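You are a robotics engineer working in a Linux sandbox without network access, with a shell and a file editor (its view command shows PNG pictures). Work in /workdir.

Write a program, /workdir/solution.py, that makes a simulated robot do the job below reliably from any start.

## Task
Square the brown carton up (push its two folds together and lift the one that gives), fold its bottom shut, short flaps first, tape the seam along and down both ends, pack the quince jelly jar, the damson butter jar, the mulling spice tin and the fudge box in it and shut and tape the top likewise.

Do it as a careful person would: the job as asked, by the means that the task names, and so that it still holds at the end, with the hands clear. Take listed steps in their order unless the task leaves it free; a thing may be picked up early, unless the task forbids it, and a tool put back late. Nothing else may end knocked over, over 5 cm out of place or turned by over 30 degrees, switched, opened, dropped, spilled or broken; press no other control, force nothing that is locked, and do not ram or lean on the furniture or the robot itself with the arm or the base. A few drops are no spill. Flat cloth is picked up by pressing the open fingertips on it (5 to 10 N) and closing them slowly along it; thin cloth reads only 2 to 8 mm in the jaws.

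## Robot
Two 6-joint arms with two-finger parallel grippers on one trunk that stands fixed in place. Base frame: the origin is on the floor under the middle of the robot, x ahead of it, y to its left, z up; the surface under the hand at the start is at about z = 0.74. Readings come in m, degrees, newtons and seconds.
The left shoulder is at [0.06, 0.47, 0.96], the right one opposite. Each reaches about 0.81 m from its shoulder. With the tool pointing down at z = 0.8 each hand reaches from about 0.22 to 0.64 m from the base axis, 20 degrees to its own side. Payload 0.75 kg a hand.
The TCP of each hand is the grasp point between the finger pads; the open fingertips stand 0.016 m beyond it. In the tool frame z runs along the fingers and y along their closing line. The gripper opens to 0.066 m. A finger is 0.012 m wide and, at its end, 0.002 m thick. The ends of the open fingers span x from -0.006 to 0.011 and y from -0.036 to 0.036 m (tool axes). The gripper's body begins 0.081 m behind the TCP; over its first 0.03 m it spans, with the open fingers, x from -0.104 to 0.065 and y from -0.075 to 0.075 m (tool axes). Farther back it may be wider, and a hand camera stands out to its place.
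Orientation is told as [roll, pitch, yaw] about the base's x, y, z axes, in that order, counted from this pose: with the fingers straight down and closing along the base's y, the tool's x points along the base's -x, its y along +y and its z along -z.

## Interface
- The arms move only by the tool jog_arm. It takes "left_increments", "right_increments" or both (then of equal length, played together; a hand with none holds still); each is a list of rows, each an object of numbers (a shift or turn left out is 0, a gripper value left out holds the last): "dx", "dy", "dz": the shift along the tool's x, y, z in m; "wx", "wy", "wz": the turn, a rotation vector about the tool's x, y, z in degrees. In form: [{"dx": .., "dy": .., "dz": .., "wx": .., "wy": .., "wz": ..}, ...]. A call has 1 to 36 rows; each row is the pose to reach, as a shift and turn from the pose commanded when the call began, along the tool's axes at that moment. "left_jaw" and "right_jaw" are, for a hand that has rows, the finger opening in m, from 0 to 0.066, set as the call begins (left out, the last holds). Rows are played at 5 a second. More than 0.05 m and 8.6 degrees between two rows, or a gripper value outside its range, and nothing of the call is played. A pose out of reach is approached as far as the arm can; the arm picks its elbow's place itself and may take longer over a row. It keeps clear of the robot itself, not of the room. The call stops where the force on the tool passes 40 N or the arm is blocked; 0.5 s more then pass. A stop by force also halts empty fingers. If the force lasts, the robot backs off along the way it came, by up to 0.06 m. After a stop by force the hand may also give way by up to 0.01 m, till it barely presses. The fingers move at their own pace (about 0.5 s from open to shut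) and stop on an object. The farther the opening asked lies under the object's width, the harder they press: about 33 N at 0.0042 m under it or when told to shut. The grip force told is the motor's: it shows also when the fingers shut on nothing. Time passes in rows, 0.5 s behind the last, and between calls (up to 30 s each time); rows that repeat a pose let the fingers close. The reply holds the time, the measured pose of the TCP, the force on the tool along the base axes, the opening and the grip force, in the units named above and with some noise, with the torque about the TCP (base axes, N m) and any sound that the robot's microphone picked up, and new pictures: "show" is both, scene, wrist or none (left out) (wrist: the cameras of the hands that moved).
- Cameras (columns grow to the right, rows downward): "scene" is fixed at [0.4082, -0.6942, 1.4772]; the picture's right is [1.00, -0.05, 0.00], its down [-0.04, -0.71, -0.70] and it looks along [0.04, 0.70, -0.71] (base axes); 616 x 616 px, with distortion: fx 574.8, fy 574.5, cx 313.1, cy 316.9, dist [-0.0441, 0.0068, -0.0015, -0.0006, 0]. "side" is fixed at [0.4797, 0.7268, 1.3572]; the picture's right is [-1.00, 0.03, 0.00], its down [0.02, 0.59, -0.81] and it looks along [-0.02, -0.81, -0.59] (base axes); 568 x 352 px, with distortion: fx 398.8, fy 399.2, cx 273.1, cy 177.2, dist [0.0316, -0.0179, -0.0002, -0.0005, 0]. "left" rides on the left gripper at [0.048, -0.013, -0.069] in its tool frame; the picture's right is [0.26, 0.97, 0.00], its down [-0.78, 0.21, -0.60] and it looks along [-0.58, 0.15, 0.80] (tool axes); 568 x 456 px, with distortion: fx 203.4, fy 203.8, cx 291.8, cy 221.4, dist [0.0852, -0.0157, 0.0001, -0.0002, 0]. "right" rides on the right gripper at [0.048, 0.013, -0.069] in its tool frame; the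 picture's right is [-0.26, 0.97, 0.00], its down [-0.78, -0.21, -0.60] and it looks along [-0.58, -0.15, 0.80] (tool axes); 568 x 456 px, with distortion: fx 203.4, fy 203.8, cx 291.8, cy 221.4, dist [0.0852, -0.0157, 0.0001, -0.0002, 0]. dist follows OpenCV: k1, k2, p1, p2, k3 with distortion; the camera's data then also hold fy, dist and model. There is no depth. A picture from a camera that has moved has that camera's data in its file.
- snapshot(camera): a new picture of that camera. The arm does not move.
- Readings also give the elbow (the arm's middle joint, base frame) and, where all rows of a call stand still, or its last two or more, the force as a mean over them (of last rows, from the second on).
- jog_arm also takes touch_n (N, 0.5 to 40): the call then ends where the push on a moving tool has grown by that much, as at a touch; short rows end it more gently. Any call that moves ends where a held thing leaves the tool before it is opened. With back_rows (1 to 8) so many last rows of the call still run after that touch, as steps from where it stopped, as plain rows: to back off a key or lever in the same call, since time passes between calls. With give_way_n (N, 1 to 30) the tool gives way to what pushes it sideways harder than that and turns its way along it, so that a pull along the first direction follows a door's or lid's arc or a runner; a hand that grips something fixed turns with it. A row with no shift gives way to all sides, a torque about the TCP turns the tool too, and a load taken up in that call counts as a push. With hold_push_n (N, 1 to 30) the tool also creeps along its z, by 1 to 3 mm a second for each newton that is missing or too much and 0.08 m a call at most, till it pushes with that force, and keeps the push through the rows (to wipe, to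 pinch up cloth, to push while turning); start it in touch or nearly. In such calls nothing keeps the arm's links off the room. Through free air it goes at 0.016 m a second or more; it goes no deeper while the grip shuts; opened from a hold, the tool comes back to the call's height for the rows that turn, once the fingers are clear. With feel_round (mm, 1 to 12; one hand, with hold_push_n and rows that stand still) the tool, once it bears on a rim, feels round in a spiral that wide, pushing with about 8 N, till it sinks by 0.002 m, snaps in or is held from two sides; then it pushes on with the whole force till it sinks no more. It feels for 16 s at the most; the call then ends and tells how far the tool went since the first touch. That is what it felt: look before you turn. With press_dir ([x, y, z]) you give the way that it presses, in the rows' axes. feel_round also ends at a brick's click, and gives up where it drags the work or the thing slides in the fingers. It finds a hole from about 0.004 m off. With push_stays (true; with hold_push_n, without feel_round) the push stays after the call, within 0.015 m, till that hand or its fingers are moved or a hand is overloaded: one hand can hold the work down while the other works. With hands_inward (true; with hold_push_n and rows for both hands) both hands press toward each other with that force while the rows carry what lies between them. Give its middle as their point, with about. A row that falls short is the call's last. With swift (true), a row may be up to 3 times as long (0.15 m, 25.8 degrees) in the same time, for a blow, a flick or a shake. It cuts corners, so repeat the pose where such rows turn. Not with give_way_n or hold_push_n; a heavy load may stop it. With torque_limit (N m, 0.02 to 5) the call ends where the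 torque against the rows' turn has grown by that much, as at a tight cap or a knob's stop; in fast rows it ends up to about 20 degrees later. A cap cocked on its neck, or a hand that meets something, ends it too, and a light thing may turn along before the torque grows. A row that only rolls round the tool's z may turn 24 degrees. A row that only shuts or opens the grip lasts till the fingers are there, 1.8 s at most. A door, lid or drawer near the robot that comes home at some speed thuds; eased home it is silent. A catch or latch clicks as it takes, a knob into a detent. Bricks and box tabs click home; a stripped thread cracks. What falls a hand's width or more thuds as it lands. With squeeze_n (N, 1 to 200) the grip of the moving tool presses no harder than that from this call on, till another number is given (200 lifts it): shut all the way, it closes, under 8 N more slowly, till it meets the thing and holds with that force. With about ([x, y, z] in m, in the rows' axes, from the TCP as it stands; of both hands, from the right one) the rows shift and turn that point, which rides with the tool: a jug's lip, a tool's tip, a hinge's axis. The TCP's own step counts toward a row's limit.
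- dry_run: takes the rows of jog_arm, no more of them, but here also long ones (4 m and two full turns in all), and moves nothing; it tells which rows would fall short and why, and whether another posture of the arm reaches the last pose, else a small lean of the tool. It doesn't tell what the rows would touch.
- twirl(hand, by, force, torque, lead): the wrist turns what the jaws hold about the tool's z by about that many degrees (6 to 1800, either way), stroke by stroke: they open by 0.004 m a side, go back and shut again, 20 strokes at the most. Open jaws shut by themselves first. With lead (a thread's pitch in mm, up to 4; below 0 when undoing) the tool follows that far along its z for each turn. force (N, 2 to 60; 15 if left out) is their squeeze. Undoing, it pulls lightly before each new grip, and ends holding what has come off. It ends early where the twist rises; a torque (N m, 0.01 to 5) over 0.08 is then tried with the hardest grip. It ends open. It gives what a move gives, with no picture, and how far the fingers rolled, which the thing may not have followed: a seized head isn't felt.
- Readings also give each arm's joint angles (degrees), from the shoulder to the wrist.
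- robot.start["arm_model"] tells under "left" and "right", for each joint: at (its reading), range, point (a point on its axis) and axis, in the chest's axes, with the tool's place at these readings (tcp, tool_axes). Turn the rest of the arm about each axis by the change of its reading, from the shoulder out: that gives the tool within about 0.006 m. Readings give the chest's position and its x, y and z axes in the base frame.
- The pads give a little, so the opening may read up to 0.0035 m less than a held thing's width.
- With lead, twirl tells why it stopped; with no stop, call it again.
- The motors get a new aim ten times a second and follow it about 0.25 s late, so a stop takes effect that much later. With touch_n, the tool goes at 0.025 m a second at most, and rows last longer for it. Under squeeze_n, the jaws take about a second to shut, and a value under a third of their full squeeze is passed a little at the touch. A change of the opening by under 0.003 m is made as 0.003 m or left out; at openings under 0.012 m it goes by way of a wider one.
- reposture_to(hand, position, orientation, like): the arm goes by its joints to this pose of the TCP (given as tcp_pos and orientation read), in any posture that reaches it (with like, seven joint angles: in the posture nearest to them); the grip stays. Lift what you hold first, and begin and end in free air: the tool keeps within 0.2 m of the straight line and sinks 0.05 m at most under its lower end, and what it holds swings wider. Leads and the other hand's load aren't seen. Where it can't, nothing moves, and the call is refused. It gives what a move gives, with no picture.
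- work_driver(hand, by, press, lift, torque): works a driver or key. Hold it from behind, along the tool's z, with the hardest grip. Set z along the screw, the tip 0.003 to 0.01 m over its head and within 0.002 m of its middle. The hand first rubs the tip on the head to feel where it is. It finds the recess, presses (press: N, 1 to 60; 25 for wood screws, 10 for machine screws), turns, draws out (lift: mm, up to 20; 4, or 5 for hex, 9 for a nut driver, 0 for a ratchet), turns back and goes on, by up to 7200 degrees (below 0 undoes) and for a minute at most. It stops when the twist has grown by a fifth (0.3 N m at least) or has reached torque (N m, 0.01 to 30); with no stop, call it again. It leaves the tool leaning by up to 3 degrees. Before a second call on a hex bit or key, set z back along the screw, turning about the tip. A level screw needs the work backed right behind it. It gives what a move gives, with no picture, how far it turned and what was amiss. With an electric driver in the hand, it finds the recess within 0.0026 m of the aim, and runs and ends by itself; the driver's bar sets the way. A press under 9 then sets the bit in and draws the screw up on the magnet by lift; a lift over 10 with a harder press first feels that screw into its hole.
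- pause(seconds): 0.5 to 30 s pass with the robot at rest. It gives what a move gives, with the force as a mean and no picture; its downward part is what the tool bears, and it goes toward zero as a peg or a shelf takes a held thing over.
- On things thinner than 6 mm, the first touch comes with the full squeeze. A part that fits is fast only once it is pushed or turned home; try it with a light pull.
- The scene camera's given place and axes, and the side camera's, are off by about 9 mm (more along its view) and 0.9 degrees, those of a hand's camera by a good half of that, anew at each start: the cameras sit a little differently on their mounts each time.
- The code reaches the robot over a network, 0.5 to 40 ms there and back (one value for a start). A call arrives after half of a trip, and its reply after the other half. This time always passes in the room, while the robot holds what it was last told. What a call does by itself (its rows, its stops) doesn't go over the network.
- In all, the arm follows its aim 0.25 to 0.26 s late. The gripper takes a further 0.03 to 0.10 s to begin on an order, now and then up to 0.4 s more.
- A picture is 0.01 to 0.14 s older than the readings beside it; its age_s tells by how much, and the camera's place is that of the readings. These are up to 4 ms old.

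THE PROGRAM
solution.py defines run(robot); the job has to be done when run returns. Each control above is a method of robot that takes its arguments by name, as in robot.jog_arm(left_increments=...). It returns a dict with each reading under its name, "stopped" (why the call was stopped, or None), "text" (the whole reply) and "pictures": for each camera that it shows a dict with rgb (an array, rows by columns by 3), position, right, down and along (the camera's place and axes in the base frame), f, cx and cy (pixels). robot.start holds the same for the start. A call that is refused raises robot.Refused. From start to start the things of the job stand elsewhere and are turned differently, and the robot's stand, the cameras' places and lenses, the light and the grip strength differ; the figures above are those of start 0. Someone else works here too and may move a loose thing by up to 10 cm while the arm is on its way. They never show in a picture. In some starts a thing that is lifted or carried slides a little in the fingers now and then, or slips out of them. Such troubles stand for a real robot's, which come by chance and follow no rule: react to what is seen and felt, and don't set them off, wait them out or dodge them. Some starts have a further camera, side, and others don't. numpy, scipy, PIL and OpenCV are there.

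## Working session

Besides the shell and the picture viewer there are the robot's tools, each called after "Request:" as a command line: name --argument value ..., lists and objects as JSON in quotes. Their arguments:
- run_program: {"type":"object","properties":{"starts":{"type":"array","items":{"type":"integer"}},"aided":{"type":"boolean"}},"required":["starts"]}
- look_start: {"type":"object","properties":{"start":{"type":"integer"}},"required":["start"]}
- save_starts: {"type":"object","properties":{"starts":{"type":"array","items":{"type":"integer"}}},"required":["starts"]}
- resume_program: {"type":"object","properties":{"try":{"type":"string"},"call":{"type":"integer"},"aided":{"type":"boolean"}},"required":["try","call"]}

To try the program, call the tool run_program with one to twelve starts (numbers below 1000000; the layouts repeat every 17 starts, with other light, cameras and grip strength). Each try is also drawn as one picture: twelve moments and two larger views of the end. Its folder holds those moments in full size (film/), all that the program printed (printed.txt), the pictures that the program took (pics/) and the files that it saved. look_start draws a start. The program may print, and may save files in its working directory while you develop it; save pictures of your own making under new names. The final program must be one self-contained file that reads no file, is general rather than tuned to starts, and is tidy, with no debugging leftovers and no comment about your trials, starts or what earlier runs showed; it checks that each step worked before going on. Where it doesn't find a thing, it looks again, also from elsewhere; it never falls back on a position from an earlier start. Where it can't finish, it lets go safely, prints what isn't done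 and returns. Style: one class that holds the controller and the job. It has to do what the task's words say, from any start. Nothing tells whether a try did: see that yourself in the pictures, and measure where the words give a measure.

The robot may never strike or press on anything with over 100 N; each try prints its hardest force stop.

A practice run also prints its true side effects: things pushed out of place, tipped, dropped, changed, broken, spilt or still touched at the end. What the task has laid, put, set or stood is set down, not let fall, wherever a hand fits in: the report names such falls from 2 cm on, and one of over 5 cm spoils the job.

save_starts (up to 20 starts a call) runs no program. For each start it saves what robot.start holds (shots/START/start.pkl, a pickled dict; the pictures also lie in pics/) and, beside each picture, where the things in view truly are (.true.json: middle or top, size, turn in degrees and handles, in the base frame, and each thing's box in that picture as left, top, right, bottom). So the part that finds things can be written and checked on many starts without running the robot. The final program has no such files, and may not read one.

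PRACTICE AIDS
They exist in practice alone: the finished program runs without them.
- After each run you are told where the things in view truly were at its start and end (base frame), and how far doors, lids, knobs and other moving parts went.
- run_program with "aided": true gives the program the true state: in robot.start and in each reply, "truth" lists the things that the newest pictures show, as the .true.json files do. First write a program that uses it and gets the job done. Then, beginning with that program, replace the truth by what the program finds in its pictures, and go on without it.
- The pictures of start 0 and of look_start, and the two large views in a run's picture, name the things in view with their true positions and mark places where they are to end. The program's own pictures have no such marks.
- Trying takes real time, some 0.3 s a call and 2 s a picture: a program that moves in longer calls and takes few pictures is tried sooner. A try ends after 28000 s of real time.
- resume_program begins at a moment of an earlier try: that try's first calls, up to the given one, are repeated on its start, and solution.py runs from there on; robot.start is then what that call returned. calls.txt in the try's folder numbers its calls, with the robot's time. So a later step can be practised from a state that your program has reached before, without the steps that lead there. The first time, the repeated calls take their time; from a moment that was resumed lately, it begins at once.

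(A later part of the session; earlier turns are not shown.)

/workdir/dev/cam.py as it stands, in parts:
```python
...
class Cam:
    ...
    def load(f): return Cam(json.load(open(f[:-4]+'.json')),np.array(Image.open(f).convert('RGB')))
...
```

View /tmp/m.png

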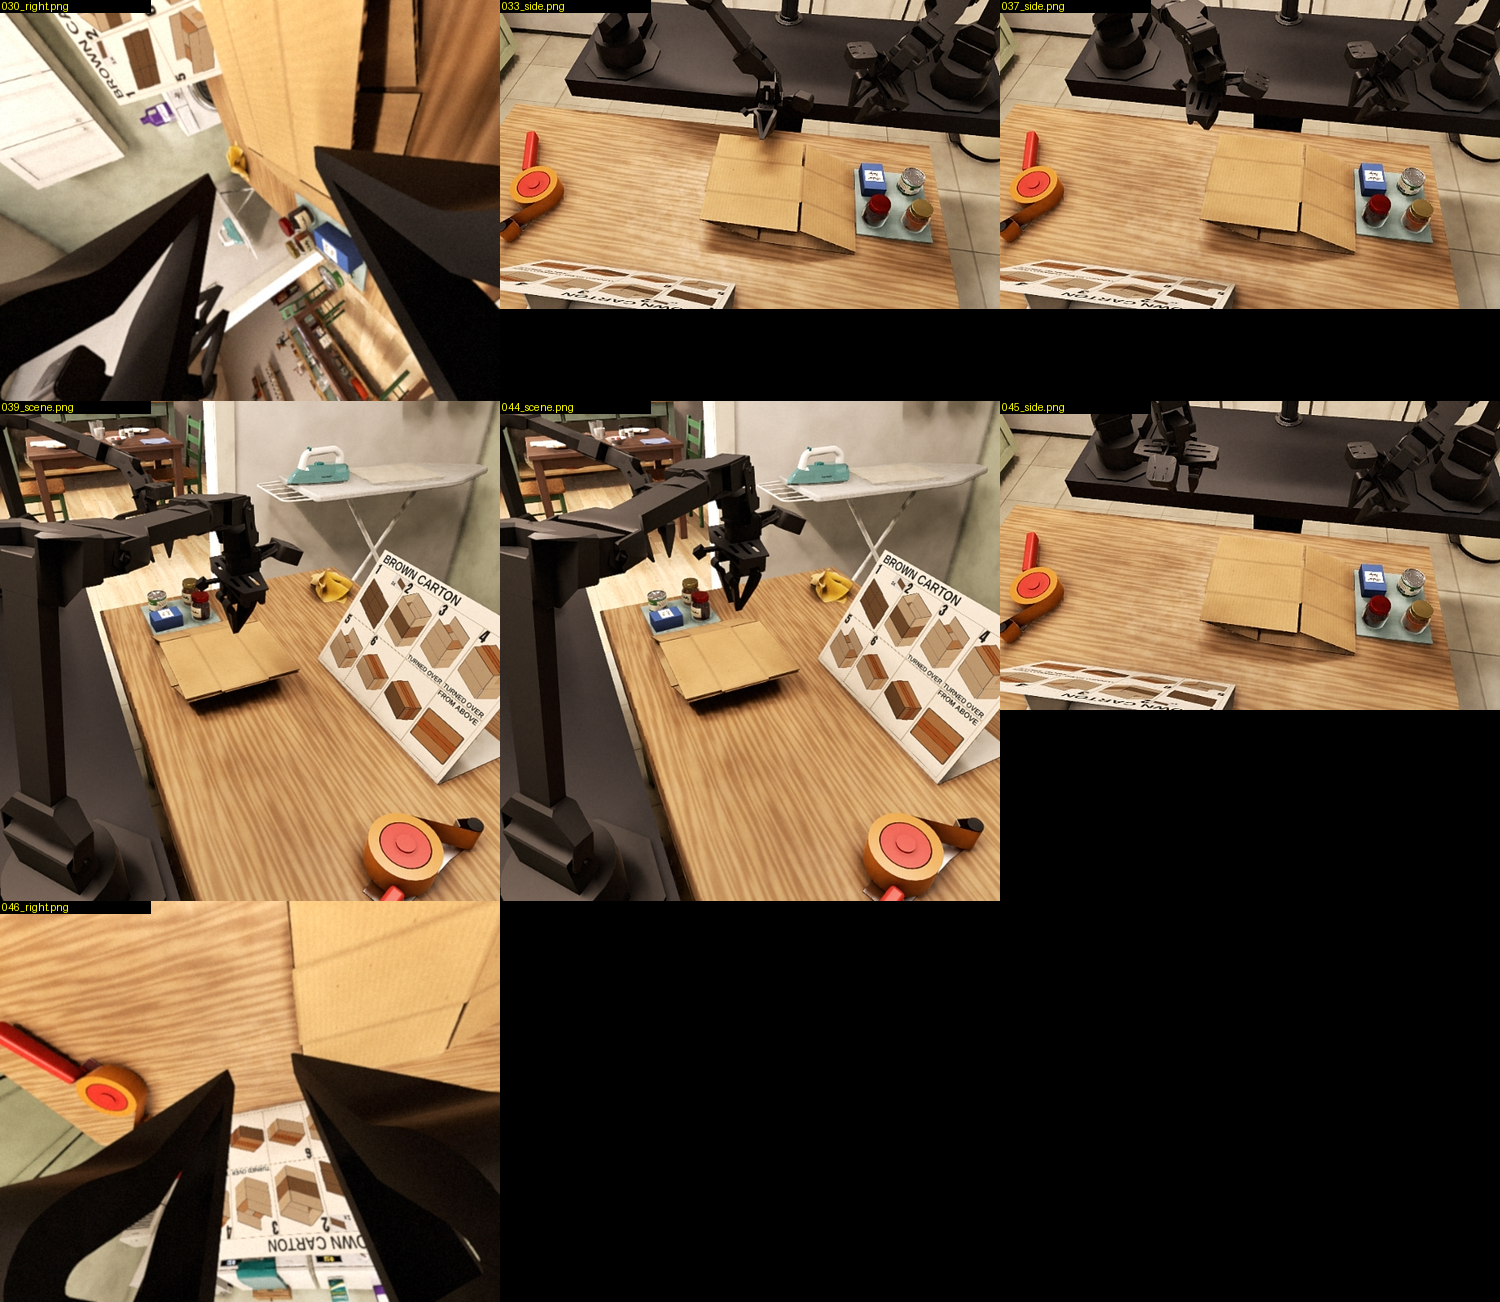

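```bash
cd /workdir; ls; ls dev runs; cat dev/lib0.py
```

```text
dev
pics
runs
shots
solution.py
start0
dev:
__pycache__
an1.py
an2.py
cam.py
e1.py
e10.py
e11.py
e12.py
e13.py
e2.py
e3.py
e4.py
e5.py
e6.py
e7.py
e8.py
e9.py
fake.py
lib0.py
mk.sh
mont.py
sh.sh
sq.py

runs:
002_start0
003_start0
004_start0
005_start0
006_start0
007_start0
008_start0
009_start0
010_start0
011_start4
012_start1
013_start1
014_start1
015_start1
016_start4
017_start1
import numpy as np, json, pickle, os, time
from scipy.spatial.transform import Rotation as Rot
np.set_printoptions(precision=4, suppress=True, linewidth=200)
R0=np.diag([-1.,1,-1])
def rpy(r,p,y): return Rot.from_euler('xyz',[r,p,y],degrees=True).as_matrix()@R0
def torpy(R): return Rot.from_matrix(R@R0).as_euler('xyz',degrees=True)
def rv(v): return Rot.from_rotvec(np.asarray(v,float),degrees=True).as_matrix()
def torv(R): return Rot.from_matrix(R).as_rotvec(degrees=True)
def V(*a): return np.array(a,float)
def unit(v): v=np.asarray(v,float); return v/np.linalg.norm(v)
def frame(z,y):
    z=unit(z); y=np.asarray(y,float); y=unit(y-z*(y@z)); return np.stack([np.cross(y,z),y,z],1)
def aim(az,tilt,spin=0):
    "fingers lean by tilt toward azimuth az; spin about own axis (0: big camera on the upper side)"
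    return Rz(az)@Ry(180-tilt)@Rz(spin)
def Rz(a): c,s=np.cos(np.radians(a)),np.sin(np.radians(a)); return np.array([[c,-s,0],[s,c,0],[0,0,1]])
def Ry(a): c,s=np.cos(np.radians(a)),np.sin(np.radians(a)); return np.array([[c,0,s],[0,1,0],[-s,0,c]])
def Rx(a): c,s=np.cos(np.radians(a)),np.sin(np.radians(a)); return np.array([[1,0,0],[0,c,-s],[0,s,c]])
H=('left','right')
SH={'left':V(.06,.47,.96),'right':V(.06,-.47,.96)}
SG={'left':V(-1,1,1,-1,1,-1),'right':V(1,1,1,1,1,1)}
LIM=np.array([[-175,175],[-104,70],[2,178],[-175,175],[-105,126],[-175,175]],float)
LW=0.1997
def fk(h,q,full=False):
    q=np.array(q,float)*SG[h]
    A=Rz(q[0]); e=SH[h]+A@Ry(q[1])@V(.05955,0,.3); F=A@Ry(q[1]+q[2]); w=e+F[:,2]*.3
    G=F@Rz(q[3]); R=G@Ry(q[4])@Rz(q[5]); p=w+R[:,2]*LW
    if full:
        ax=np.array([V(0,0,1),A[:,1],A[:,1],F[:,2],G[:,1],R[:,2]])*SG[h][:,None]
        return p,R,np.array([SH[h],SH[h],e,w,w,w]),ax
    return p,R
def ik(h,p,R,near=None,flip=False):
    w=p-R[:,2]*LW-SH[h]; q1=np.degrees(np.arctan2(w[1],w[0])); r=np.hypot(w[0],w[1]); d=np.hypot(r,w[2])
    a=np.hypot(.05955,.3); off=np.degrees(np.arctan2(.05955,.3))
    c=(a*a+d*d-.09)/(2*a*d)
    if abs(c)>1: return None
    q2=np.degrees(np.arctan2(r,w[2])-np.arccos(c))-off
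    q3=180-np.degrees(np.arccos((a*a+.09-d*d)/(.6*a)))+off
    M=(Rz(q1)@Ry(q2+q3)).T@R
    S=[]
    for s in (1,-1):
        q5=s*np.degrees(np.arccos(np.clip(M[2,2],-1,1))); q4=np.degrees(np.arctan2(s*M[1,2],s*M[0,2])); q6=np.degrees(np.arctan2(s*M[2,1],-s*M[2,0]))
        S.append(V(q1,q2,q3,q4,q5,q6)*SG[h])
    if near is None: return S[int(flip)]
    return min(S,key=lambda q:np.abs(q-near).sum())
def margin(q): return -99 if q is None else min((q-LIM[:,0]).min(),(LIM[:,1]-q).min())
def q6(L,h): return np.array(L[h+'_joint angles'],float)[[0,1,3,4,5,6]]
def cstate(T):
    D={t['name'].replace('brown carton ',''):t for t in T or []}; o=''
    if 'brown carton' in D: t=D['brown carton']; o+=f"C{t['centre']} yaw {t['yaw']} tilt {t['tilt']} "
    for k,t in sorted(D.items()):
        if 'now' in t: o+=''.join(w[0] for w in k.split()[:2])+f"={t['now']:.0f} "
    for k,t in D.items():
        if 'gun' in k: o+=f"G{t['centre']} yaw {t['yaw']} tilt {t['tilt']} "
    return o
def band(h,q,load=0.):
    p,R,P,A=fk(h,q,True); rad=unit(np.r_[(P[3]-SH[h])[:2],0])
    t=9.81*(.8*((P[1]+P[2])/2-P[1])+.75*((P[2]+P[3])/2-P[1])+.9*(P[3]+R[:,2]*.07-P[1]))@rad
    up=V(-.12,-.55+.12*t,0,-.2,-.22,-.2); dn=V(.12,.4+.25*t,.8,.2,.22,.2)
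    return (up+dn)/2,(dn-up)/2
def lag(h,q,s):
    c,w=band(h,q); return c-w*s
class B:
    def __init__(s,robot,prev=None):
        s.t0=time.time(); s.r=robot; s.last=robot.start; s.n=0; s.f=open('out.txt','w'); s.log=[]
        s.cmd={h:(s.pose(h)[0],R0.copy()) for h in H}
        s.at={h:s.pose(h) for h in H}; s.q={h:q6(s.last,h) for h in H}; s.dir={h:np.zeros(6) for h in H}
        if prev:
            d,k=prev[:2]; lg=[e for e in pickle.load(open(f'/workdir/runs/{d}/log.pkl','rb')) if e['n']<=k]
            for a in ('cmd','at','q','dir'): setattr(s,a,dict(lg[-1][a]))
            s.n=prev[-1]; s.log=lg
            for e in s.log: e.pop('pic',None)
    def say(s,*a): print(*a,file=s.f,flush=True)
    def pose(s,h): return np.array(s.last[h+'_tcp_pos'],float),rpy(*s.last[h+'_orientation'])
    def state(s): return dict(n=s.n,cmd=dict(s.cmd),at=dict(s.at),q=dict(s.q),dir=dict(s.dir))
    def rep(s,tag='',hands=H):
        L=s.last
        s.say(f"[{s.n}] {tag} t={L['time']} W={time.time()-s.t0:.0f} {L.get('stopped') or ''} {cstate(L.get('truth'))}")
        for h in hands:
            p,R=s.pose(h); cp,cR=s.at[h]
            s.say(f"   {h[0]} p={np.round(p,3)} e={np.round((p-cp)*1000).astype(int)} er={np.round(torv(R@cR.T),1)} F={np.round(L[h+'_wrist_force']).astype(int)} w={L[h+'_grip_width']} g={L[h+'_grasp_force']:.0f} q={q6(L,h).round().astype(int)}")
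        for l in L['text'].split('\n'):
            if not l.startswith(('left_','right_','time','chest')) and 'allow a turn' not in l: s.say('   >',l)
        s.log.append(dict(s.state(),tag=tag,L={k:v for k,v in s.last.items() if k!='pictures'}))
        if s.last.get('pictures'): s.log[-1]['pics']={c:{k:v for k,v in p.items() if k!='rgb'} for c,p in s.last['pictures'].items()}
    def path(s,h,wps,step,ang):
        p,R=s.at[h]; out=[]
        for q,Q in wps:
            q=np.array(q,float); w=torv(R.T@Q)
            n=max(1,int(np.ceil(max(np.linalg.norm(q-p)/step,np.linalg.norm(w)/ang))))
            out+=[(p+(q-p)*i/n,R@rv(w*i/n)) for i in range(1,n+1)]
            p,R=q,Q
        return out
    def go(s,left=None,right=None,step=0.025,ang=6,hold=0,tag='',raw=False,through=True,**kw):
        P={}; C={}
        for h,w in (('left',left),('right',right)):
            if w is None: continue
            if isinstance(w,tuple): w=[w]
            P[h]=list(w) if raw else s.path(h,w,step,ang)
        n=max(len(v) for v in P.values())+hold
        for h in P:
            P[h]+= [P[h][-1]]*(n-len(P[h])); q=s.q[h]; d=s.dir[h]; C[h]=[]
            for p,R in P[h]:
                q2=ik(h,p,R,q)
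                if margin(q2)<0: raise RuntimeError(f'{h} out of reach {p} {torpy(R)} {q2}')
                d=np.clip(d+(q2-q)/.25,-1,1); q=q2
                C[h].append((fk(h,q-lag(h,q,d)),q,d))
        show=kw.pop('show',None)
        for i in range(0,n,36):
            a=dict(kw)
            for h in P:
                p,R=s.cmd[h]; rows=[]
                for (q,Q),_,_ in C[h][i:i+36]:
                    d=R.T@(q-p); w=torv(R.T@Q)
                    rows.append(dict(zip(('dx','dy','dz','wx','wy','wz'),map(float,[*d,*w]))))
                a[h+'_increments']=rows
            if show and i+36>=n: a['show']=show
            s.last=s.r.jog_arm(**a); s.n+=1
            for h in P: s.cmd[h],s.q[h],s.dir[h]=C[h][i:i+36][-1]; s.at[h]=P[h][i:i+36][-1]
            st=s.last.get('stopped')
            s.rep(tag,list(P))
            if st:
                for h in P: s.at[h]=s.cmd[h]=s.pose(h); s.q[h]=q6(s.last,h)
                s.log[-1].update(s.state())
                if 'held thing left' in st and through:
                    k=i+int(st.split('row ')[1].split()[0]); rest={h:P[h][min(k,n-1):] for h in P}
                    return s.go(**rest,step=max(step,.03),ang=7,tag=tag+'+',**{a:v for a,v in kw.items() if 'jaw' not in a})
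                return False
        return True
    def jaw(s,h,w,hold=3,**kw):
        return s.go(**{h:s.at[h],h+'_jaw':w},hold=hold,tag=f'jaw {w}',**kw)
    def post(s,h,p,R,like=None,tag='post'):
        q=ik(h,p,R,like); d=np.clip((q-s.q[h])/.25,-1,1); c=fk(h,q-lag(h,q,d))
        a=dict(hand=h,position=[float(v) for v in c[0]],orientation=[float(v) for v in torpy(c[1])],like=[float(v) for v in np.insert(q,2,0)])
        s.last=s.r.reposture_to(**a); s.n+=1; s.cmd[h]=c; s.at[h]=(np.array(p,float),R); s.q[h]=q; s.dir[h]=d; s.rep(tag,[h])
    def err(s,h): return s.pose(h)[0]-s.at[h][0]
    def feel(s,step=.007,lag=.005,left_jaw=None,right_jaw=None,**W):
        "lower hands from the given poses till they lag; returns measured tip heights"
        z={}; s.go(**W,tag="over",**{k:v for k,v in dict(left_jaw=left_jaw,right_jaw=right_jaw).items() if v is not None})
        for i in range(8):
            s.go(**{h:(s.at[h][0]-V(0,0,step),s.at[h][1]) for h in W if h not in z},tag='feel')
            for h in W:
                if h not in z and s.err(h)[2]>lag: z[h]=round(s.pose(h)[0][2]+s.at[h][1][2,2]*.016,4)
            if len(z)==len(W): break
        s.say('felt',z); return z
    def pause(s,t,hands=()):
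        s.last=s.r.pause(seconds=t); s.n+=1; s.rep('pause',hands)
    def snap(s,*cs):
        for c in cs:
            r=s.r.snapshot(camera=c); s.pic=r['pictures'][c]; s.n+=1
            if 'truth' in r: s.last['truth']=r['truth']
            s.log.append(dict(s.state(),tag='snap '+c,L={**s.last,**r,'pictures':None},pic={k:v for k,v in s.pic.items()}))
    def truth(s): return {t['name'].replace('brown carton ',''):t for t in s.last.get('truth',[])}
    def done(s): pickle.dump(s.log,open('log.pkl','wb'))
def tip(p,R,d=.016): return (np.array(p,float)-R[:,2]*d,R)
def cs(a): return np.cos(np.radians(a))
def sn(a): return np.sin(np.radians(a))
def wang(b):
    t=b.truth()
    return t['left wall']['now'] if 'left wall' in t else t['right wall']['now'] if 'right wall' in t else 180-t['back wall']['now']
def cxy(b): return b.truth()['brown carton']['centre'][:2]
def vgrip(cx,cy,th,w=.03,press=0.,back=0.):
    be=np.clip((180-th)/2,18,50); R=rpy(be,0,0)
    u=w*(cs(be)+sn(be)*cs(max(th,90-be))/sn(max(th,90-be)))
    C=V(cx,cy-.11-.15*cs(th)-.0035*np.tan(np.radians(90-max(th,60)/2)),.747+.15*sn(th))
    return tip(C+V(0,u,0)-w/2*R[:,1]+press*V(0,cs(th),-sn(th))-back*R[:,2],R)
ROLLER=V(.1415,-.050,0)
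class Gun:
    def __init__(s,gu=-.048,gz=-.006,lean=0):
        s.g=V(gu,-.0165,gz); s.Rg=Ry(-lean)@R0
    def lying(s,c,yaw,dz=0): G=Rz(yaw); return (V(*c)+G@s.g+V(0,0,dz),G@s.Rg)
    def at(s,p,az,lam):
        d=V(cs(az),sn(az),0); z=V(0,0,1); u=-z*cs(lam)-d*sn(lam); v=-d*cs(lam)+z*sn(lam)
        G=np.stack([u,v,np.cross(u,v)],1); return (np.asarray(p)+G@(s.g-ROLLER),G@s.Rg)
```

```bash
cd /workdir/dev; cat sq.py; echo ------; cat e13.py | tail -60; echo -----; cat mk.sh sh.sh; echo ----; cat cam.py; echo ----; cat mont.py; echo; cat fake.py
```

```text
def square(b,top=165):
    fake='Fake' in str(b.r)
    cx,cy=cxy(b); yl=cy+.113; yr=cy-.263
    RL,RR=aim(-90,22),aim(90,22)
    b.post('left',*tip((cx,yl+.03,.79),RL)); b.post('right',*tip((cx,yr-.03,.79),RR))
    z=b.feel(left=tip((cx,yl+.025,.76),RL),right=tip((cx,yr-.025,.76),RR),left_jaw=.04,right_jaw=.04) if not fake else dict(left=.745,right=.745)
    L=lambda dy,dz,R=RL: tip((cx,yl+dy,z['left']+dz),R)
    Rr=lambda a,c,s=0: tip((cx,cy-.11+s-(.153-c)*cs(a),z['right']+.002+(.153-c)*sn(a)),RR)
    b.go(left=[L(.02,0),L(-.003,-.001)],right=[Rr(0,-.02),Rr(0,.0)],step=.01)
    c=0
    for i in range(8):
        c+=.006; b.go(right=Rr(0,c),tag=f'c={c:.3f}')
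        if b.err('right')[1]<-.010: break
    for a in (9,14,18,22,25):
        b.go(right=Rr(a,c),step=.008,tag=f'a={a}')
        if wang(b)>5: break
        c+=.003
    b.go(right=[Rr(a,.008) for a in range(a+5,46,5)],step=.012,tag='45')
    b.go(right=[Rr(a,.008) for a in range(50,93,4)],left=L(0,.002,aim(-90,50)),step=.012,tag='90')
    b.go(right=(b.at['right'][0]+V(0,-.13,0),RR),tag='release')
    cx,cy=cxy(b); th=wang(b) if not fake else 31
    b.go(right=[vgrip(cx,cy,th,back=.05),vgrip(cx,cy,th,back=.008)],right_jaw=.03,tag='regrip')
    b.go(right=[vgrip(cx,cy,a,press=.0) for a in np.arange(th+5,80,5)]+[vgrip(cx,cy,84,press=.005)],tag='84')
    b.go(left=[tip((cx,cy+.16,.87),aim(-90,50)),tip((cx-.07,cy+.3,.98),aim(-70,30))],step=.04,tag='left away')
    b.go(right=[vgrip(cx,cy,a,press=.005) for a in np.arange(90,top+1,5)],tag=f'top {top}')
    b.go(right=[vgrip(cx,cy,a,press=.0) for a in np.arange(top-6,90,-6)]+[vgrip(cx,cy,90,back=.06)],tag='release'); b.pause(1)
------
def square(b,top=165):
    fake='Fake' in str(b.r)
    cx,cy=cxy(b); yl=cy+.113; yr=cy-.263
    RL,RR=aim(-90,22),aim(90,22)
    b.post('left',*tip((cx,yl+.03,.79),RL)); b.post('right',*tip((cx,yr-.03,.79),RR))
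    z=b.feel(left=tip((cx,yl+.025,.76),RL),right=tip((cx,yr-.025,.76),RR),left_jaw=.04,right_jaw=.04) if not fake else dict(left=.745,right=.745)
    L=lambda dy,dz,R=RL: tip((cx,yl+dy,z['left']+dz),R)
    Rr=lambda a,c,s=0: tip((cx,cy-.11+s-(.153-c)*cs(a),z['right']+.002+(.153-c)*sn(a)),RR)
    b.go(left=[L(.02,0),L(-.003,-.001)],right=[Rr(0,-.02),Rr(0,.0)],step=.01)
    c=0
    for i in range(8):
        c+=.006; b.go(right=Rr(0,c),tag=f'c={c:.3f}')
        if b.err('right')[1]<-.010: break
    for a in (9,14,18,22,25):
        b.go(right=Rr(a,c),step=.008,tag=f'a={a}')
        if wang(b)>5: break
        c+=.003
    b.go(right=[Rr(a,.008) for a in range(a+5,46,5)],step=.012,tag='45')
    b.go(right=[Rr(a,.008) for a in range(50,93,4)],left=L(0,.002,aim(-90,50)),step=.012,tag='90')
    b.go(right=(b.at['right'][0]+V(0,-.13,0),RR),tag='release')
    cx,cy=cxy(b); th=wang(b) if not fake else 31
    b.go(right=[vgrip(cx,cy,th,back=.05),vgrip(cx,cy,th,back=.008)],right_jaw=.03,tag='regrip')
    b.go(right=[vgrip(cx,cy,a,press=.0) for a in np.arange(th+5,80,5)]+[vgrip(cx,cy,84,press=.005)],tag='84')
    b.go(left=[tip((cx,cy+.16,.87),aim(-90,50)),tip((cx-.07,cy+.3,.98),aim(-70,30))],step=.04,tag='left away')
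    b.go(right=[vgrip(cx,cy,a,press=.005) for a in np.arange(90,top+1,5)],tag=f'top {top}')
    b.go(right=[vgrip(cx,cy,a,press=.0) for a in np.arange(top-6,90,-6)]+[vgrip(cx,cy,90,back=.06)],tag='release'); b.pause(1)
def main(b):
    square(b)
    cx,cy=cxy(b); th=wang(b); y=cy-.15*cs(th)*('Fake' not in str(b.r)); z=.8935
    R=aim(0,90,-90); x=cx-.045
    b.go(right=[tip((cx-.05,cy-.2,1.0),aim(45,50,0)),tip((x-.1,y,.96),aim(0,62,-90)),tip((x-.1,y,z),aim(0,62,-90))],right_jaw=.05,step=.035,ang=7,tag='before')
    b.snap('right')
    b.go(right=[tip((x-.05,y,z),aim(0,72,-90)),tip((x-.02,y,z),aim(0,82,-90)),tip((x,y,z),R)],step=.015,tag='in'); b.jaw('right',0.,hold=2); b.snap('side')
    b.go(right=tip((x,y,z+.09),R),tag='up')
    D=aim(0,0,-90)
    b.go(right=tip((.45,-.13,z+.1),D),tag='pitch'); b.snap('side')
    D=Rz(-90)@D
    b.go(right=tip((.39,-.19,z+.08),D),tag='yaw'); b.snap('scene')
    b.go(right=tip((.39,-.19,.74+.126+.045),D),step=.012,tag='down')
    b.jaw('right',.03); b.go(right=tip((.39,-.19,1.03),D),tag='out'); b.snap('scene','side','right')
    for t in b.last.get('truth',[]):
        if 'carton' in t['name']: b.say(t)
-----
#!/bin/bash
cat > /workdir/solution.py <<EOT
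import sys; sys.path.insert(0,'/workdir/dev')
from lib0 import *
$(cat $1)
def run(robot):
    b=B(robot,globals().get('PREV'))
    try: main(b)
    finally: b.done()
EOT
#!/bin/bash
# compact view of the newest run's log
d=${D:-$(ls -td /workdir/runs/* | head -1)}
sed -e 's/ [bflr][bt]=-\?0\b//g; s/ er=\[[^]]*\]//; s/ W=[0-9]*//; s/ yaw -90.0 tilt 0//; s/ bw=[0-9]*//; s/  */ /g; s/\[ /[/g' $d/out.txt | { [ -z "$Q" ] && sed 's/ q=\[[^]]*\]//' || cat; } | { [ -z "$G" ] && sed 's/ G\[.*//' || cat; } | grep -v '^ > stopped' | awk '/^\[|^===|^RES|^felt/{printf "\n%s",$0;next}{printf " |%s",$0}' | cut -c1-${C:-260}
----
import numpy as np, json, cv2
from PIL import Image, ImageDraw
class Cam:
    def __init__(s,d,rgb=None):
        s.p=np.array(d['position'],float); M=np.array([d['right'],d['down'],d['along']],float)
        u,_,vt=np.linalg.svd(M); s.M=u@vt
        s.K=np.array([[d['f'],0,d['cx']],[0,d.get('fy',d['f']),d['cy']],[0,0,1.]]); s.D=np.array(d.get('dist',[0]*5),float)
        s.rgb=d.get('rgb') if rgb is None else rgb
    @staticmethod
    def load(f): return Cam(json.load(open(f[:-4]+'.json')),np.array(Image.open(f).convert('RGB')))
    def px(s,P):
        P=np.asarray(P,float); q=(P-s.p)@s.M.T; z=np.where(q[...,2]>1e-3,q[...,2],np.nan); x=q[...,0]/z; y=q[...,1]/z
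        r=x*x+y*y; r=np.where(r<4.5,r,np.nan); k1,k2,p1,p2,k3=s.D; g=1+k1*r+k2*r*r+k3*r**3
        return np.stack([s.K[0,0]*(x*g+2*p1*x*y+p2*(r+2*x*x))+s.K[0,2],s.K[1,1]*(y*g+p1*(r+2*y*y)+2*p2*x*y)+s.K[1,2]],-1)
    def ray(s,uv):
        n=cv2.undistortPointsIter(np.asarray(uv,float).reshape(-1,1,2),s.K,s.D,None,None,(3,30,1e-7)).reshape(-1,2)
        return np.c_[n,np.ones(len(n))]@s.M
    def on(s,uv,z):
        d=s.ray(uv); return s.p+d*((z-s.p[2])/d[:,2])[:,None]
    def plan(s,o,a,b,na,nb,res):
        "picture of the plane o+i*a+j*b; columns along a, rows along b"
        I,J=np.meshgrid(np.arange(na),np.arange(nb)); P=np.asarray(o)+I[...,None]*res*np.asarray(a)+J[...,None]*res*np.asarray(b)
        m=np.nan_to_num(s.px(P),nan=-9).astype(np.float32); return cv2.remap(s.rgb,m[...,0],m[...,1],cv2.INTER_CUBIC)
----
import sys,glob,os
from PIL import Image, ImageDraw
def mont(fs,out='/tmp/m.png',n=None,w=None):
    n=n or (1 if len(fs)==1 else 2 if len(fs)<=4 else 3 if len(fs)<=9 else 4)
    w=w or min(1500//n,900)
    ims=[Image.open(f).convert('RGB') for f in fs]
    ims=[im.resize((w,int(im.height*w/im.width)),Image.LANCZOS) for im in ims]
    rows=[ims[i:i+n] for i in range(0,len(ims),n)]
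    M=Image.new('RGB',(w*n,sum(max(i.height for i in r) for r in rows))); y=0;k=0
    for r in rows:
        for j,im in enumerate(r):
            d=ImageDraw.Draw(im); d.rectangle((0,0,150,12),fill=0); d.text((2,0),os.path.basename(fs[k]),fill=(255,255,0)); k+=1
            M.paste(im,(j*w,y))
        y+=max(i.height for i in r)
    M.save(out)
if __name__=='__main__':
    a=sys.argv[1:]; n=w=None
    if a and a[0].startswith('n='): n=int(a.pop(0)[2:])
    if a and a[0].startswith('w='): w=int(a.pop(0)[2:])
    if not a or not a[0].endswith('.png'):
        d=sorted(glob.glob('/workdir/runs/*'),key=os.path.getmtime)[-1]
        fs=[f for f in sorted(glob.glob(d+'/pics/*.png')) if not os.path.basename(f).startswith('000')]
        if a: fs=[f for f in fs if any(x in os.path.basename(f) for x in a)]
    else: fs=a
    print(len(fs)); fs and mont(fs,n=n,w=w)

"offline reach check of solution.py with an ideal robot"
import sys,runpy,os,copy; sys.path.insert(0,'/workdir/dev')
from lib0 import *
import lib0
class Fake:
    class Refused(Exception): pass
    def __init__(s,prev):
        if prev:
            lg=[e for e in pickle.load(open(f'/workdir/runs/{prev[0]}/log.pkl','rb')) if e['n']<=prev[1]]
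            s.start=copy.deepcopy(lg[-1]['L']); s.cmd=dict(lg[-1]['cmd'])
        else:
            k=sys.argv[1] if len(sys.argv)>1 else '0'
            s.start=pickle.load(open(f'/workdir/shots/{k}/start.pkl','rb')); lg=[]
            s.start['truth']=json.load(open(f'/workdir/shots/{k}/pics/000_scene.true.json'))['things']
            s.cmd={h:(np.array(s.start[h+'_tcp_pos']),R0) for h in H}
        s.L={k:v for k,v in s.start.items() if k!='pictures'}; s.L['text']=''; s.t0=s.L['time']
    def rep(s,dt):
        s.L=dict(s.L); s.L['time']=round(s.L['time']+dt,1)
        for h in H:
            s.L[h+'_tcp_pos']=list(s.cmd[h][0]); s.L[h+'_orientation']=list(torpy(s.cmd[h][1]))
            q=ik(h,*s.cmd[h],q6(s.L,h))
            if q is not None: s.L[h+'_joint angles']=list(np.insert(q,2,0))
        return s.L
    def jog_arm(s,**a):
        for h in H:
            if h+'_increments' not in a: continue
            p,R=s.cmd[h]; pp,pR=p,R; n=len(a[h+'_increments'])
            for r in a[h+'_increments']:
                q=p+R@V(r['dx'],r['dy'],r['dz']); Q=R@rv([r['wx'],r['wy'],r['wz']])
                assert np.linalg.norm(q-pp)<.05 and np.linalg.norm(torv(pR.T@Q))<8.6,('row too long',q-pp,torv(pR.T@Q))
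                pp,pR=q,Q
            s.cmd[h]=(pp,pR)
        return s.rep(n*.2+.55)
    def reposture_to(s,hand,position,orientation,like=None):
        s.cmd[hand]=(np.array(position),rpy(*orientation)); s.L[hand+'_joint angles']=like
        assert margin(np.array(like)[[0,1,3,4,5,6]])>0,like
        return s.rep(2.5)
    def pause(s,seconds): return s.rep(seconds)
    def snapshot(s,camera): return {'pictures':{camera:{}}}
os.makedirs('/tmp/fk',exist_ok=True); os.chdir('/tmp/fk')
g=runpy.run_path('/workdir/solution.py'); r=Fake(g.get('PREV')); g['run'](r); print('ok, sim s',round(r.L['time']-r.t0))
```

View /workdir/start0/pics/000_scene.png

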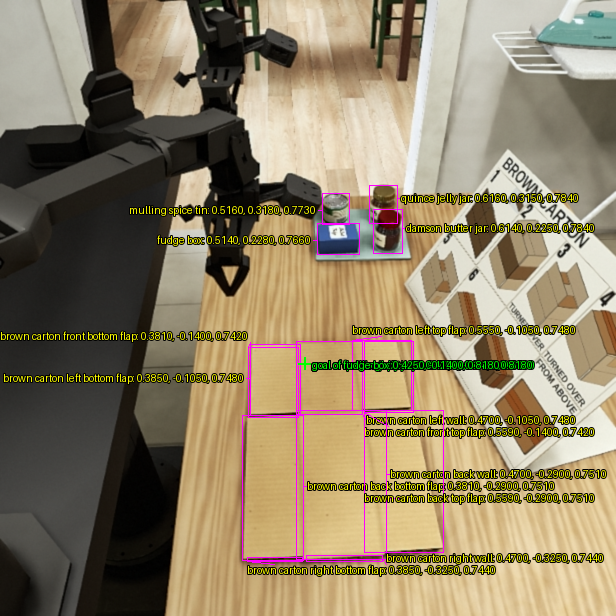

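```bash
cd /workdir; python3 -c "
import json
d=json.load(open('shots/0/pics/000_scene.true.json'))
for k,v in d.items():
    if k!='things': print(k,v)
for t in d['things']: print(t)
"; ls pics | head; ls runs/015_start1 runs/015_start1/pics runs/016_start4/pics; cat runs/015_start1/printed.txt | head -50
```

```text
time_s 0.0
{'name': 'brown carton', 'centre': [0.47, -0.14, 0.742], 'size': [0.22, 0.101, 0.004], 'yaw': -90.0, 'tilt': 0, 'foot_top_z': [0.74, 0.743]}
{'name': 'quince jelly jar', 'centre': [0.616, 0.315, 0.784], 'size': [0.054, 0.054, 0.072], 'yaw': -86.0, 'tilt': 0, 'foot_top_z': [0.748, 0.82], 'box': [369, 185, 397, 223]}
{'name': 'brown carton inside', 'top': [0.425, -0.14, 0.818], 'size': [0.208, 0.138], 'yaw': -90.0}
{'name': 'damson butter jar', 'centre': [0.614, 0.225, 0.784], 'size': [0.054, 0.054, 0.072], 'yaw': -86.0, 'tilt': 0, 'foot_top_z': [0.748, 0.82], 'box': [373, 209, 402, 253]}
{'name': 'mulling spice tin', 'centre': [0.516, 0.318, 0.773], 'size': [0.052, 0.052, 0.05], 'yaw': -100.0, 'tilt': 0, 'foot_top_z': [0.748, 0.798], 'box': [322, 193, 349, 224]}
{'name': 'fudge box', 'centre': [0.514, 0.228, 0.766], 'size': [0.052, 0.078, 0.036], 'yaw': -89.0, 'tilt': 0, 'foot_top_z': [0.748, 0.784], 'box': [317, 223, 359, 254]}
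{'name': 'brown carton left bottom flap', 'centre': [0.385, -0.105, 0.748], 'handles': [[0.355, -0.129, 0.749]], 'moves': 'turns', 'axis': [0.0, -1.0, 0.03], 'pivot': [0.423, -0.105, 0.748], 'now': 0.0, 'shut_open': [90.0, 0.0], 'box': [250, 344, 300, 415]}
{'name': 'brown carton front bottom flap', 'centre': [0.381, -0.14, 0.742], 'handles': [[0.351, -0.104, 0.742]], 'moves': 'turns', 'axis': [0.0, 1.0, 0.0], 'pivot': [0.419, -0.14, 0.742], 'now': 0.0, 'shut_open': [90.0, 0.0], 'box': [248, 347, 298, 417]}
{'name': 'brown carton left wall', 'centre': [0.47, -0.105, 0.748], 'moves': 'turns', 'axis': [-1.0, 0.0, 0.0], 'pivot': [0.47, -0.18, 0.749], 'now': 2.0, 'shut_open': [90.0, 0.0], 'box': [296, 341, 362, 414]}
{'name': 'brown carton back bottom flap', 'centre': [0.381, -0.29, 0.751], 'handles': [[0.351, -0.326, 0.751]], 'moves': 'turns', 'axis': [0.0, -1.0, 0.0], 'pivot': [0.419, -0.29, 0.751], 'now': 0.0, 'shut_open': [90.0, 0.0], 'box': [242, 415, 303, 560]}
{'name': 'brown carton left top flap', 'centre': [0.555, -0.105, 0.748], 'handles': [[0.585, -0.105, 0.748]], 'moves': 'turns', 'axis': [0.0, 1.0, -0.03], 'pivot': [0.517, -0.105, 0.748], 'now': 0.0, 'shut_open': [90.0, 0.0], 'box': [352, 340, 411, 410]}
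{'name': 'brown carton front top flap', 'centre': [0.559, -0.14, 0.742], 'handles': [[0.589, -0.14, 0.742]], 'moves': 'turns', 'axis': [0.0, -1.0, 0.0], 'pivot': [0.521, -0.14, 0.742], 'now': 0.0, 'shut_open': [90.0, 0.0], 'box': [364, 341, 413, 412]}
{'name': 'brown carton back wall', 'centre': [0.47, -0.29, 0.751], 'moves': 'turns', 'axis': [-1.0, 0.0, 0.0], 'pivot': [0.47, -0.4, 0.749], 'now': 178.0, 'shut_open': [90.0, 0.0], 'box': [296, 410, 386, 559]}
{'name': 'brown carton right bottom flap', 'centre': [0.385, -0.325, 0.744], 'handles': [[0.355, -0.301, 0.744]], 'moves': 'turns', 'axis': [0.0, 1.0, -0.03], 'pivot': [0.423, -0.325, 0.744], 'now': -0.0, 'shut_open': [90.0, 0.0], 'box': [247, 557, 302, 561]}
{'name': 'brown carton right wall', 'centre': [0.47, -0.325, 0.744], 'moves': 'turns', 'axis': [-1.0, 0.0, 0.0], 'pivot': [0.47, -0.25, 0.743], 'now': 2.0, 'shut_open': [90.0, 0.0], 'box': [306, 555, 382, 561]}
{'name': 'brown carton back top flap', 'centre': [0.559, -0.29, 0.751], 'handles': [[0.589, -0.29, 0.751]], 'moves': 'turns', 'axis': [0.0, 1.0, 0.0], 'pivot': [0.521, -0.29, 0.751], 'now': 0.0, 'shut_open': [90.0, 0.0], 'box': [364, 410, 443, 552]}
runs/015_start1:
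calls.txt
film
film.png
log.pkl
out.txt
pics
printed.txt
solution.py

runs/015_start1/pics:
030_side.json
030_side.png
050_side.json
050_side.png

runs/016_start4/pics:
000_left.json
000_left.png
000_right.json
000_right.png
000_scene.json
000_scene.png
000_side.json
000_side.png
002_right.json
002_right.png
004_left.json
004_left.png
004_right.json
004_right.png
007_right.json
007_right.png
008_right.json
008_right.png
008_scene.json
008_scene.png
009_left.json
009_left.png
011_left.json
011_left.png
015_left.json
015_left.png
018_left.json
018_left.png
020_left.json
020_left.png
022_left.json
022_left.png
025_left.json
025_left.png
027_left.json
027_left.png
030_left.json
030_left.png
032_left.json
032_left.png
035_left.json
035_left.png
036_scene.json
036_scene.png
```

```bash
cd /workdir; cat dev/e12.py; D=runs/016_start4 G=1 bash dev/sh.sh | head -60
```

```text
def main(b):
    fake='Fake' in str(b.r)
    cx,cy=cxy(b); g=Gun(); c,yaw=(.427,-.459,.769),17
    b.post('right',*g.lying(c,yaw,.13)); b.snap('right')
    t=b.truth().get('red tape gun')
    if t: c,yaw=t['centre'],t['yaw']
    b.post('left',*tip((cx,cy+.01,.82),aim(-85,40)))
    b.go(right=[g.lying(c,yaw,.06),g.lying(c,yaw)],left=[tip((cx,cy+.01,.77),aim(-85,40)),tip((cx,cy+.01,.745),aim(-85,40))],right_jaw=.045,step=.015,show='wrist')
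    b.jaw('right',0.)
    b.go(right=g.lying(c,yaw,.2),tag='lift',show='wrist')
    y=cy-.11; z=.7525+.012; P=lambda x,dz,l: g.at((x,y,z+dz),180,l)
    b.go(right=[g.at((.5,-.3,.95),180,45),P(.46,.06,15)],tag='carry',show='both')
    b.snap('left')
    b.go(right=P(.46,.015,15),tag='near'); b.snap('left')
    for dz in (.005,-.003,-.01): b.go(right=P(.46,dz,15),tag='down')
    b.snap('left')
    b.go(right=P(.42,-.008,15),step=.006,tag='roll'); b.snap('left')
    b.go(right=P(.37,-.008,15),step=.006,tag='roll'); b.snap('left')
    b.go(right=P(.35,.03,15),step=.006,tag='lift'); b.snap('left')
    b.go(right=P(.33,.06,15),step=.006,tag='lift'); b.snap('left')
    b.go(right=P(.33,.06,-40),step=.012,tag='tilt'); b.snap('left')
    b.go(right=P(.33,.07,-65),step=.012,tag='tilt'); b.snap('left')
    b.go(right=P(.36,.04,-20),step=.012,tag='slack'); b.snap('left')
    b.go(right=P(.30,.15,0),step=.012,tag='pull'); b.snap('left','scene')

[1] post t=2.1 C[0.37, -0.04, 0.742] lw=2 G[0.427, -0.459, 0.769] yaw 17.0 tilt 0  | r p=[0.387 -0.488 0.892] e=[1 0 -1] F=[16 -1 -1] w=0.066 g=0
[3] post t=4.2 C[0.37, -0.04, 0.742] lw=2 rw=2 G[0.427, -0.459, 0.769] yaw 17.0 tilt 0  | l p=[0.369 -0.02 0.835] e=[0 0 2] F=[1 0 5] w=0.066 g=0
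[4] t=6.5 C[0.375, -0.046, 0.742] lw=2 G[0.427, -0.459, 0.769] yaw 17.0 tilt 0  | l p=[0.371 -0.026 0.771] e=[2 -6 14] F=[-10 13 15] w=0.0653 g=0 | r p=[0.389 -0.489 0.764] e=[3 -1 1] F=[4 0 5] w=0.0451 g=0
[5] jaw 0.0 t=8.0 C[0.375, -0.046, 0.742] lw=2 G[0.427, -0.457, 0.769] yaw 17.0 tilt 0  | r p=[0.389 -0.489 0.763] e=[3 -1 0] F=[0 1 7] w=0.0225 g=24
[6] lift t=10.3 C[0.376, -0.047, 0.742] lw=2 rw=2 G[0.421, -0.467, 0.926] yaw 14.0 tilt 40  | r p=[0.385 -0.491 0.955] e=[-1 -3 -8] F=[0 -1 -13] w=0.0219 g=22
[7] carry t=16.1 C[0.376, -0.047, 0.742] lw=2 G[0.445, -0.106, 0.951] yaw 76.0 tilt 121  | r p=[0.442 -0.145 1.01 ] e=[-2 -1 -7] F=[-14 -6 -1] w=0.0219 g=22
[9] near t=17.0 C[0.376, -0.047, 0.742] lw=2 G[0.453, -0.11, 0.938] yaw 79.0 tilt 123  | r p=[0.451 -0.152 0.994] e=[8 -8 23] F=[5 -11 20] w=0.0223 g=24
[11] down t=17.8 C[0.376, -0.047, 0.742] lw=2 G[0.454, -0.111, 0.935] yaw 80.0 tilt 124  | r p=[0.453 -0.154 0.991] e=[10 -10 30] F=[-2 -16 26] w=0.0223 g=24
[12] down t=18.5 C[0.376, -0.047, 0.742] lw=2 G[0.456, -0.113, 0.933] yaw 80.0 tilt 125  | r p=[0.456 -0.156 0.988] e=[12 -13 35] F=[-3 -17 29] w=0.0228 g=24
[13] down t=19.2 C[0.376, -0.047, 0.742] lw=2 G[0.458, -0.114, 0.931] yaw 82.0 tilt 126  | r p=[0.458 -0.158 0.984] e=[15 -14 38] F=[-11 -23 31] w=0.0235 g=24
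[15] roll t=21.1 C[0.377, -0.046, 0.742] lw=2 G[0.424, -0.12, 0.927] yaw 62.0 tilt 123  | r p=[0.419 -0.156 0.972] e=[15 -12 24] F=[12 -10 6] w=0.0232 g=24
[17] roll t=23.5 C[0.377, -0.047, 0.742] yaw -91.0 tilt 0 lw=2 G[0.363, -0.112, 0.899] yaw 68.0 tilt 122  | r p=[0.361 -0.147 0.946] e=[8 -3 -3] F=[16 4 -13] w=0.023 g=24
[19] lift t=25.6 C[0.377, -0.047, 0.742] yaw -91.0 tilt 0 lw=2 G[0.334, -0.119, 0.923] yaw 68.0 tilt 110  | r p=[0.335 -0.144 0.978] e=[1 0 -9] F=[13 4 -14] w=0.0219 g=24
[21] lift t=27.5 C[0.377, -0.047, 0.742] yaw -91.0 tilt 0 lw=2 G[0.314, -0.12, 0.952] yaw 66.0 tilt 109  | r p=[0.314 -0.143 1.008] e=[0 1 -9] F=[13 4 -13] w=0.0219 g=24
[23] tilt t=31.1 C[0.377, -0.048, 0.742] yaw -91.0 tilt 0 lw=2 G[0.435, -0.122, 0.881] yaw 155.0 tilt 103  | r p=[0.476 -0.145 0.943] e=[-2 -1 -5] F=[-14 -4 1] w=0.0219 g=24
[25] tilt t=33.2 C[0.377, -0.048, 0.742] yaw -91.0 tilt 0 lw=2 G[0.457, -0.122, 0.831] yaw 161.0 tilt 94  | r p=[0.515 -0.145 0.881] e=[-1 -1 -3] F=[-16 -4 6] w=0.0219 g=24
[27] slack t=35.5 C[0.378, -0.048, 0.742] yaw -91.0 tilt 0 lw=2 G[0.431, -0.12, 0.895] yaw 141.0 tilt 107  | r p=[0.456 -0.144 0.961] e=[0 1 -10] F=[16 5 -14] w=0.0219 g=24
[29] pull t=39.3 C[0.378, -0.048, 0.742] yaw -91.0 tilt 0 lw=2 G[0.331, -0.122, 1.031] yaw 99.0 tilt 108  | r p=[0.336 -0.144 1.096] e=[2 0 -8] F=[15 4 -7] w=0.0219 g=24
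```

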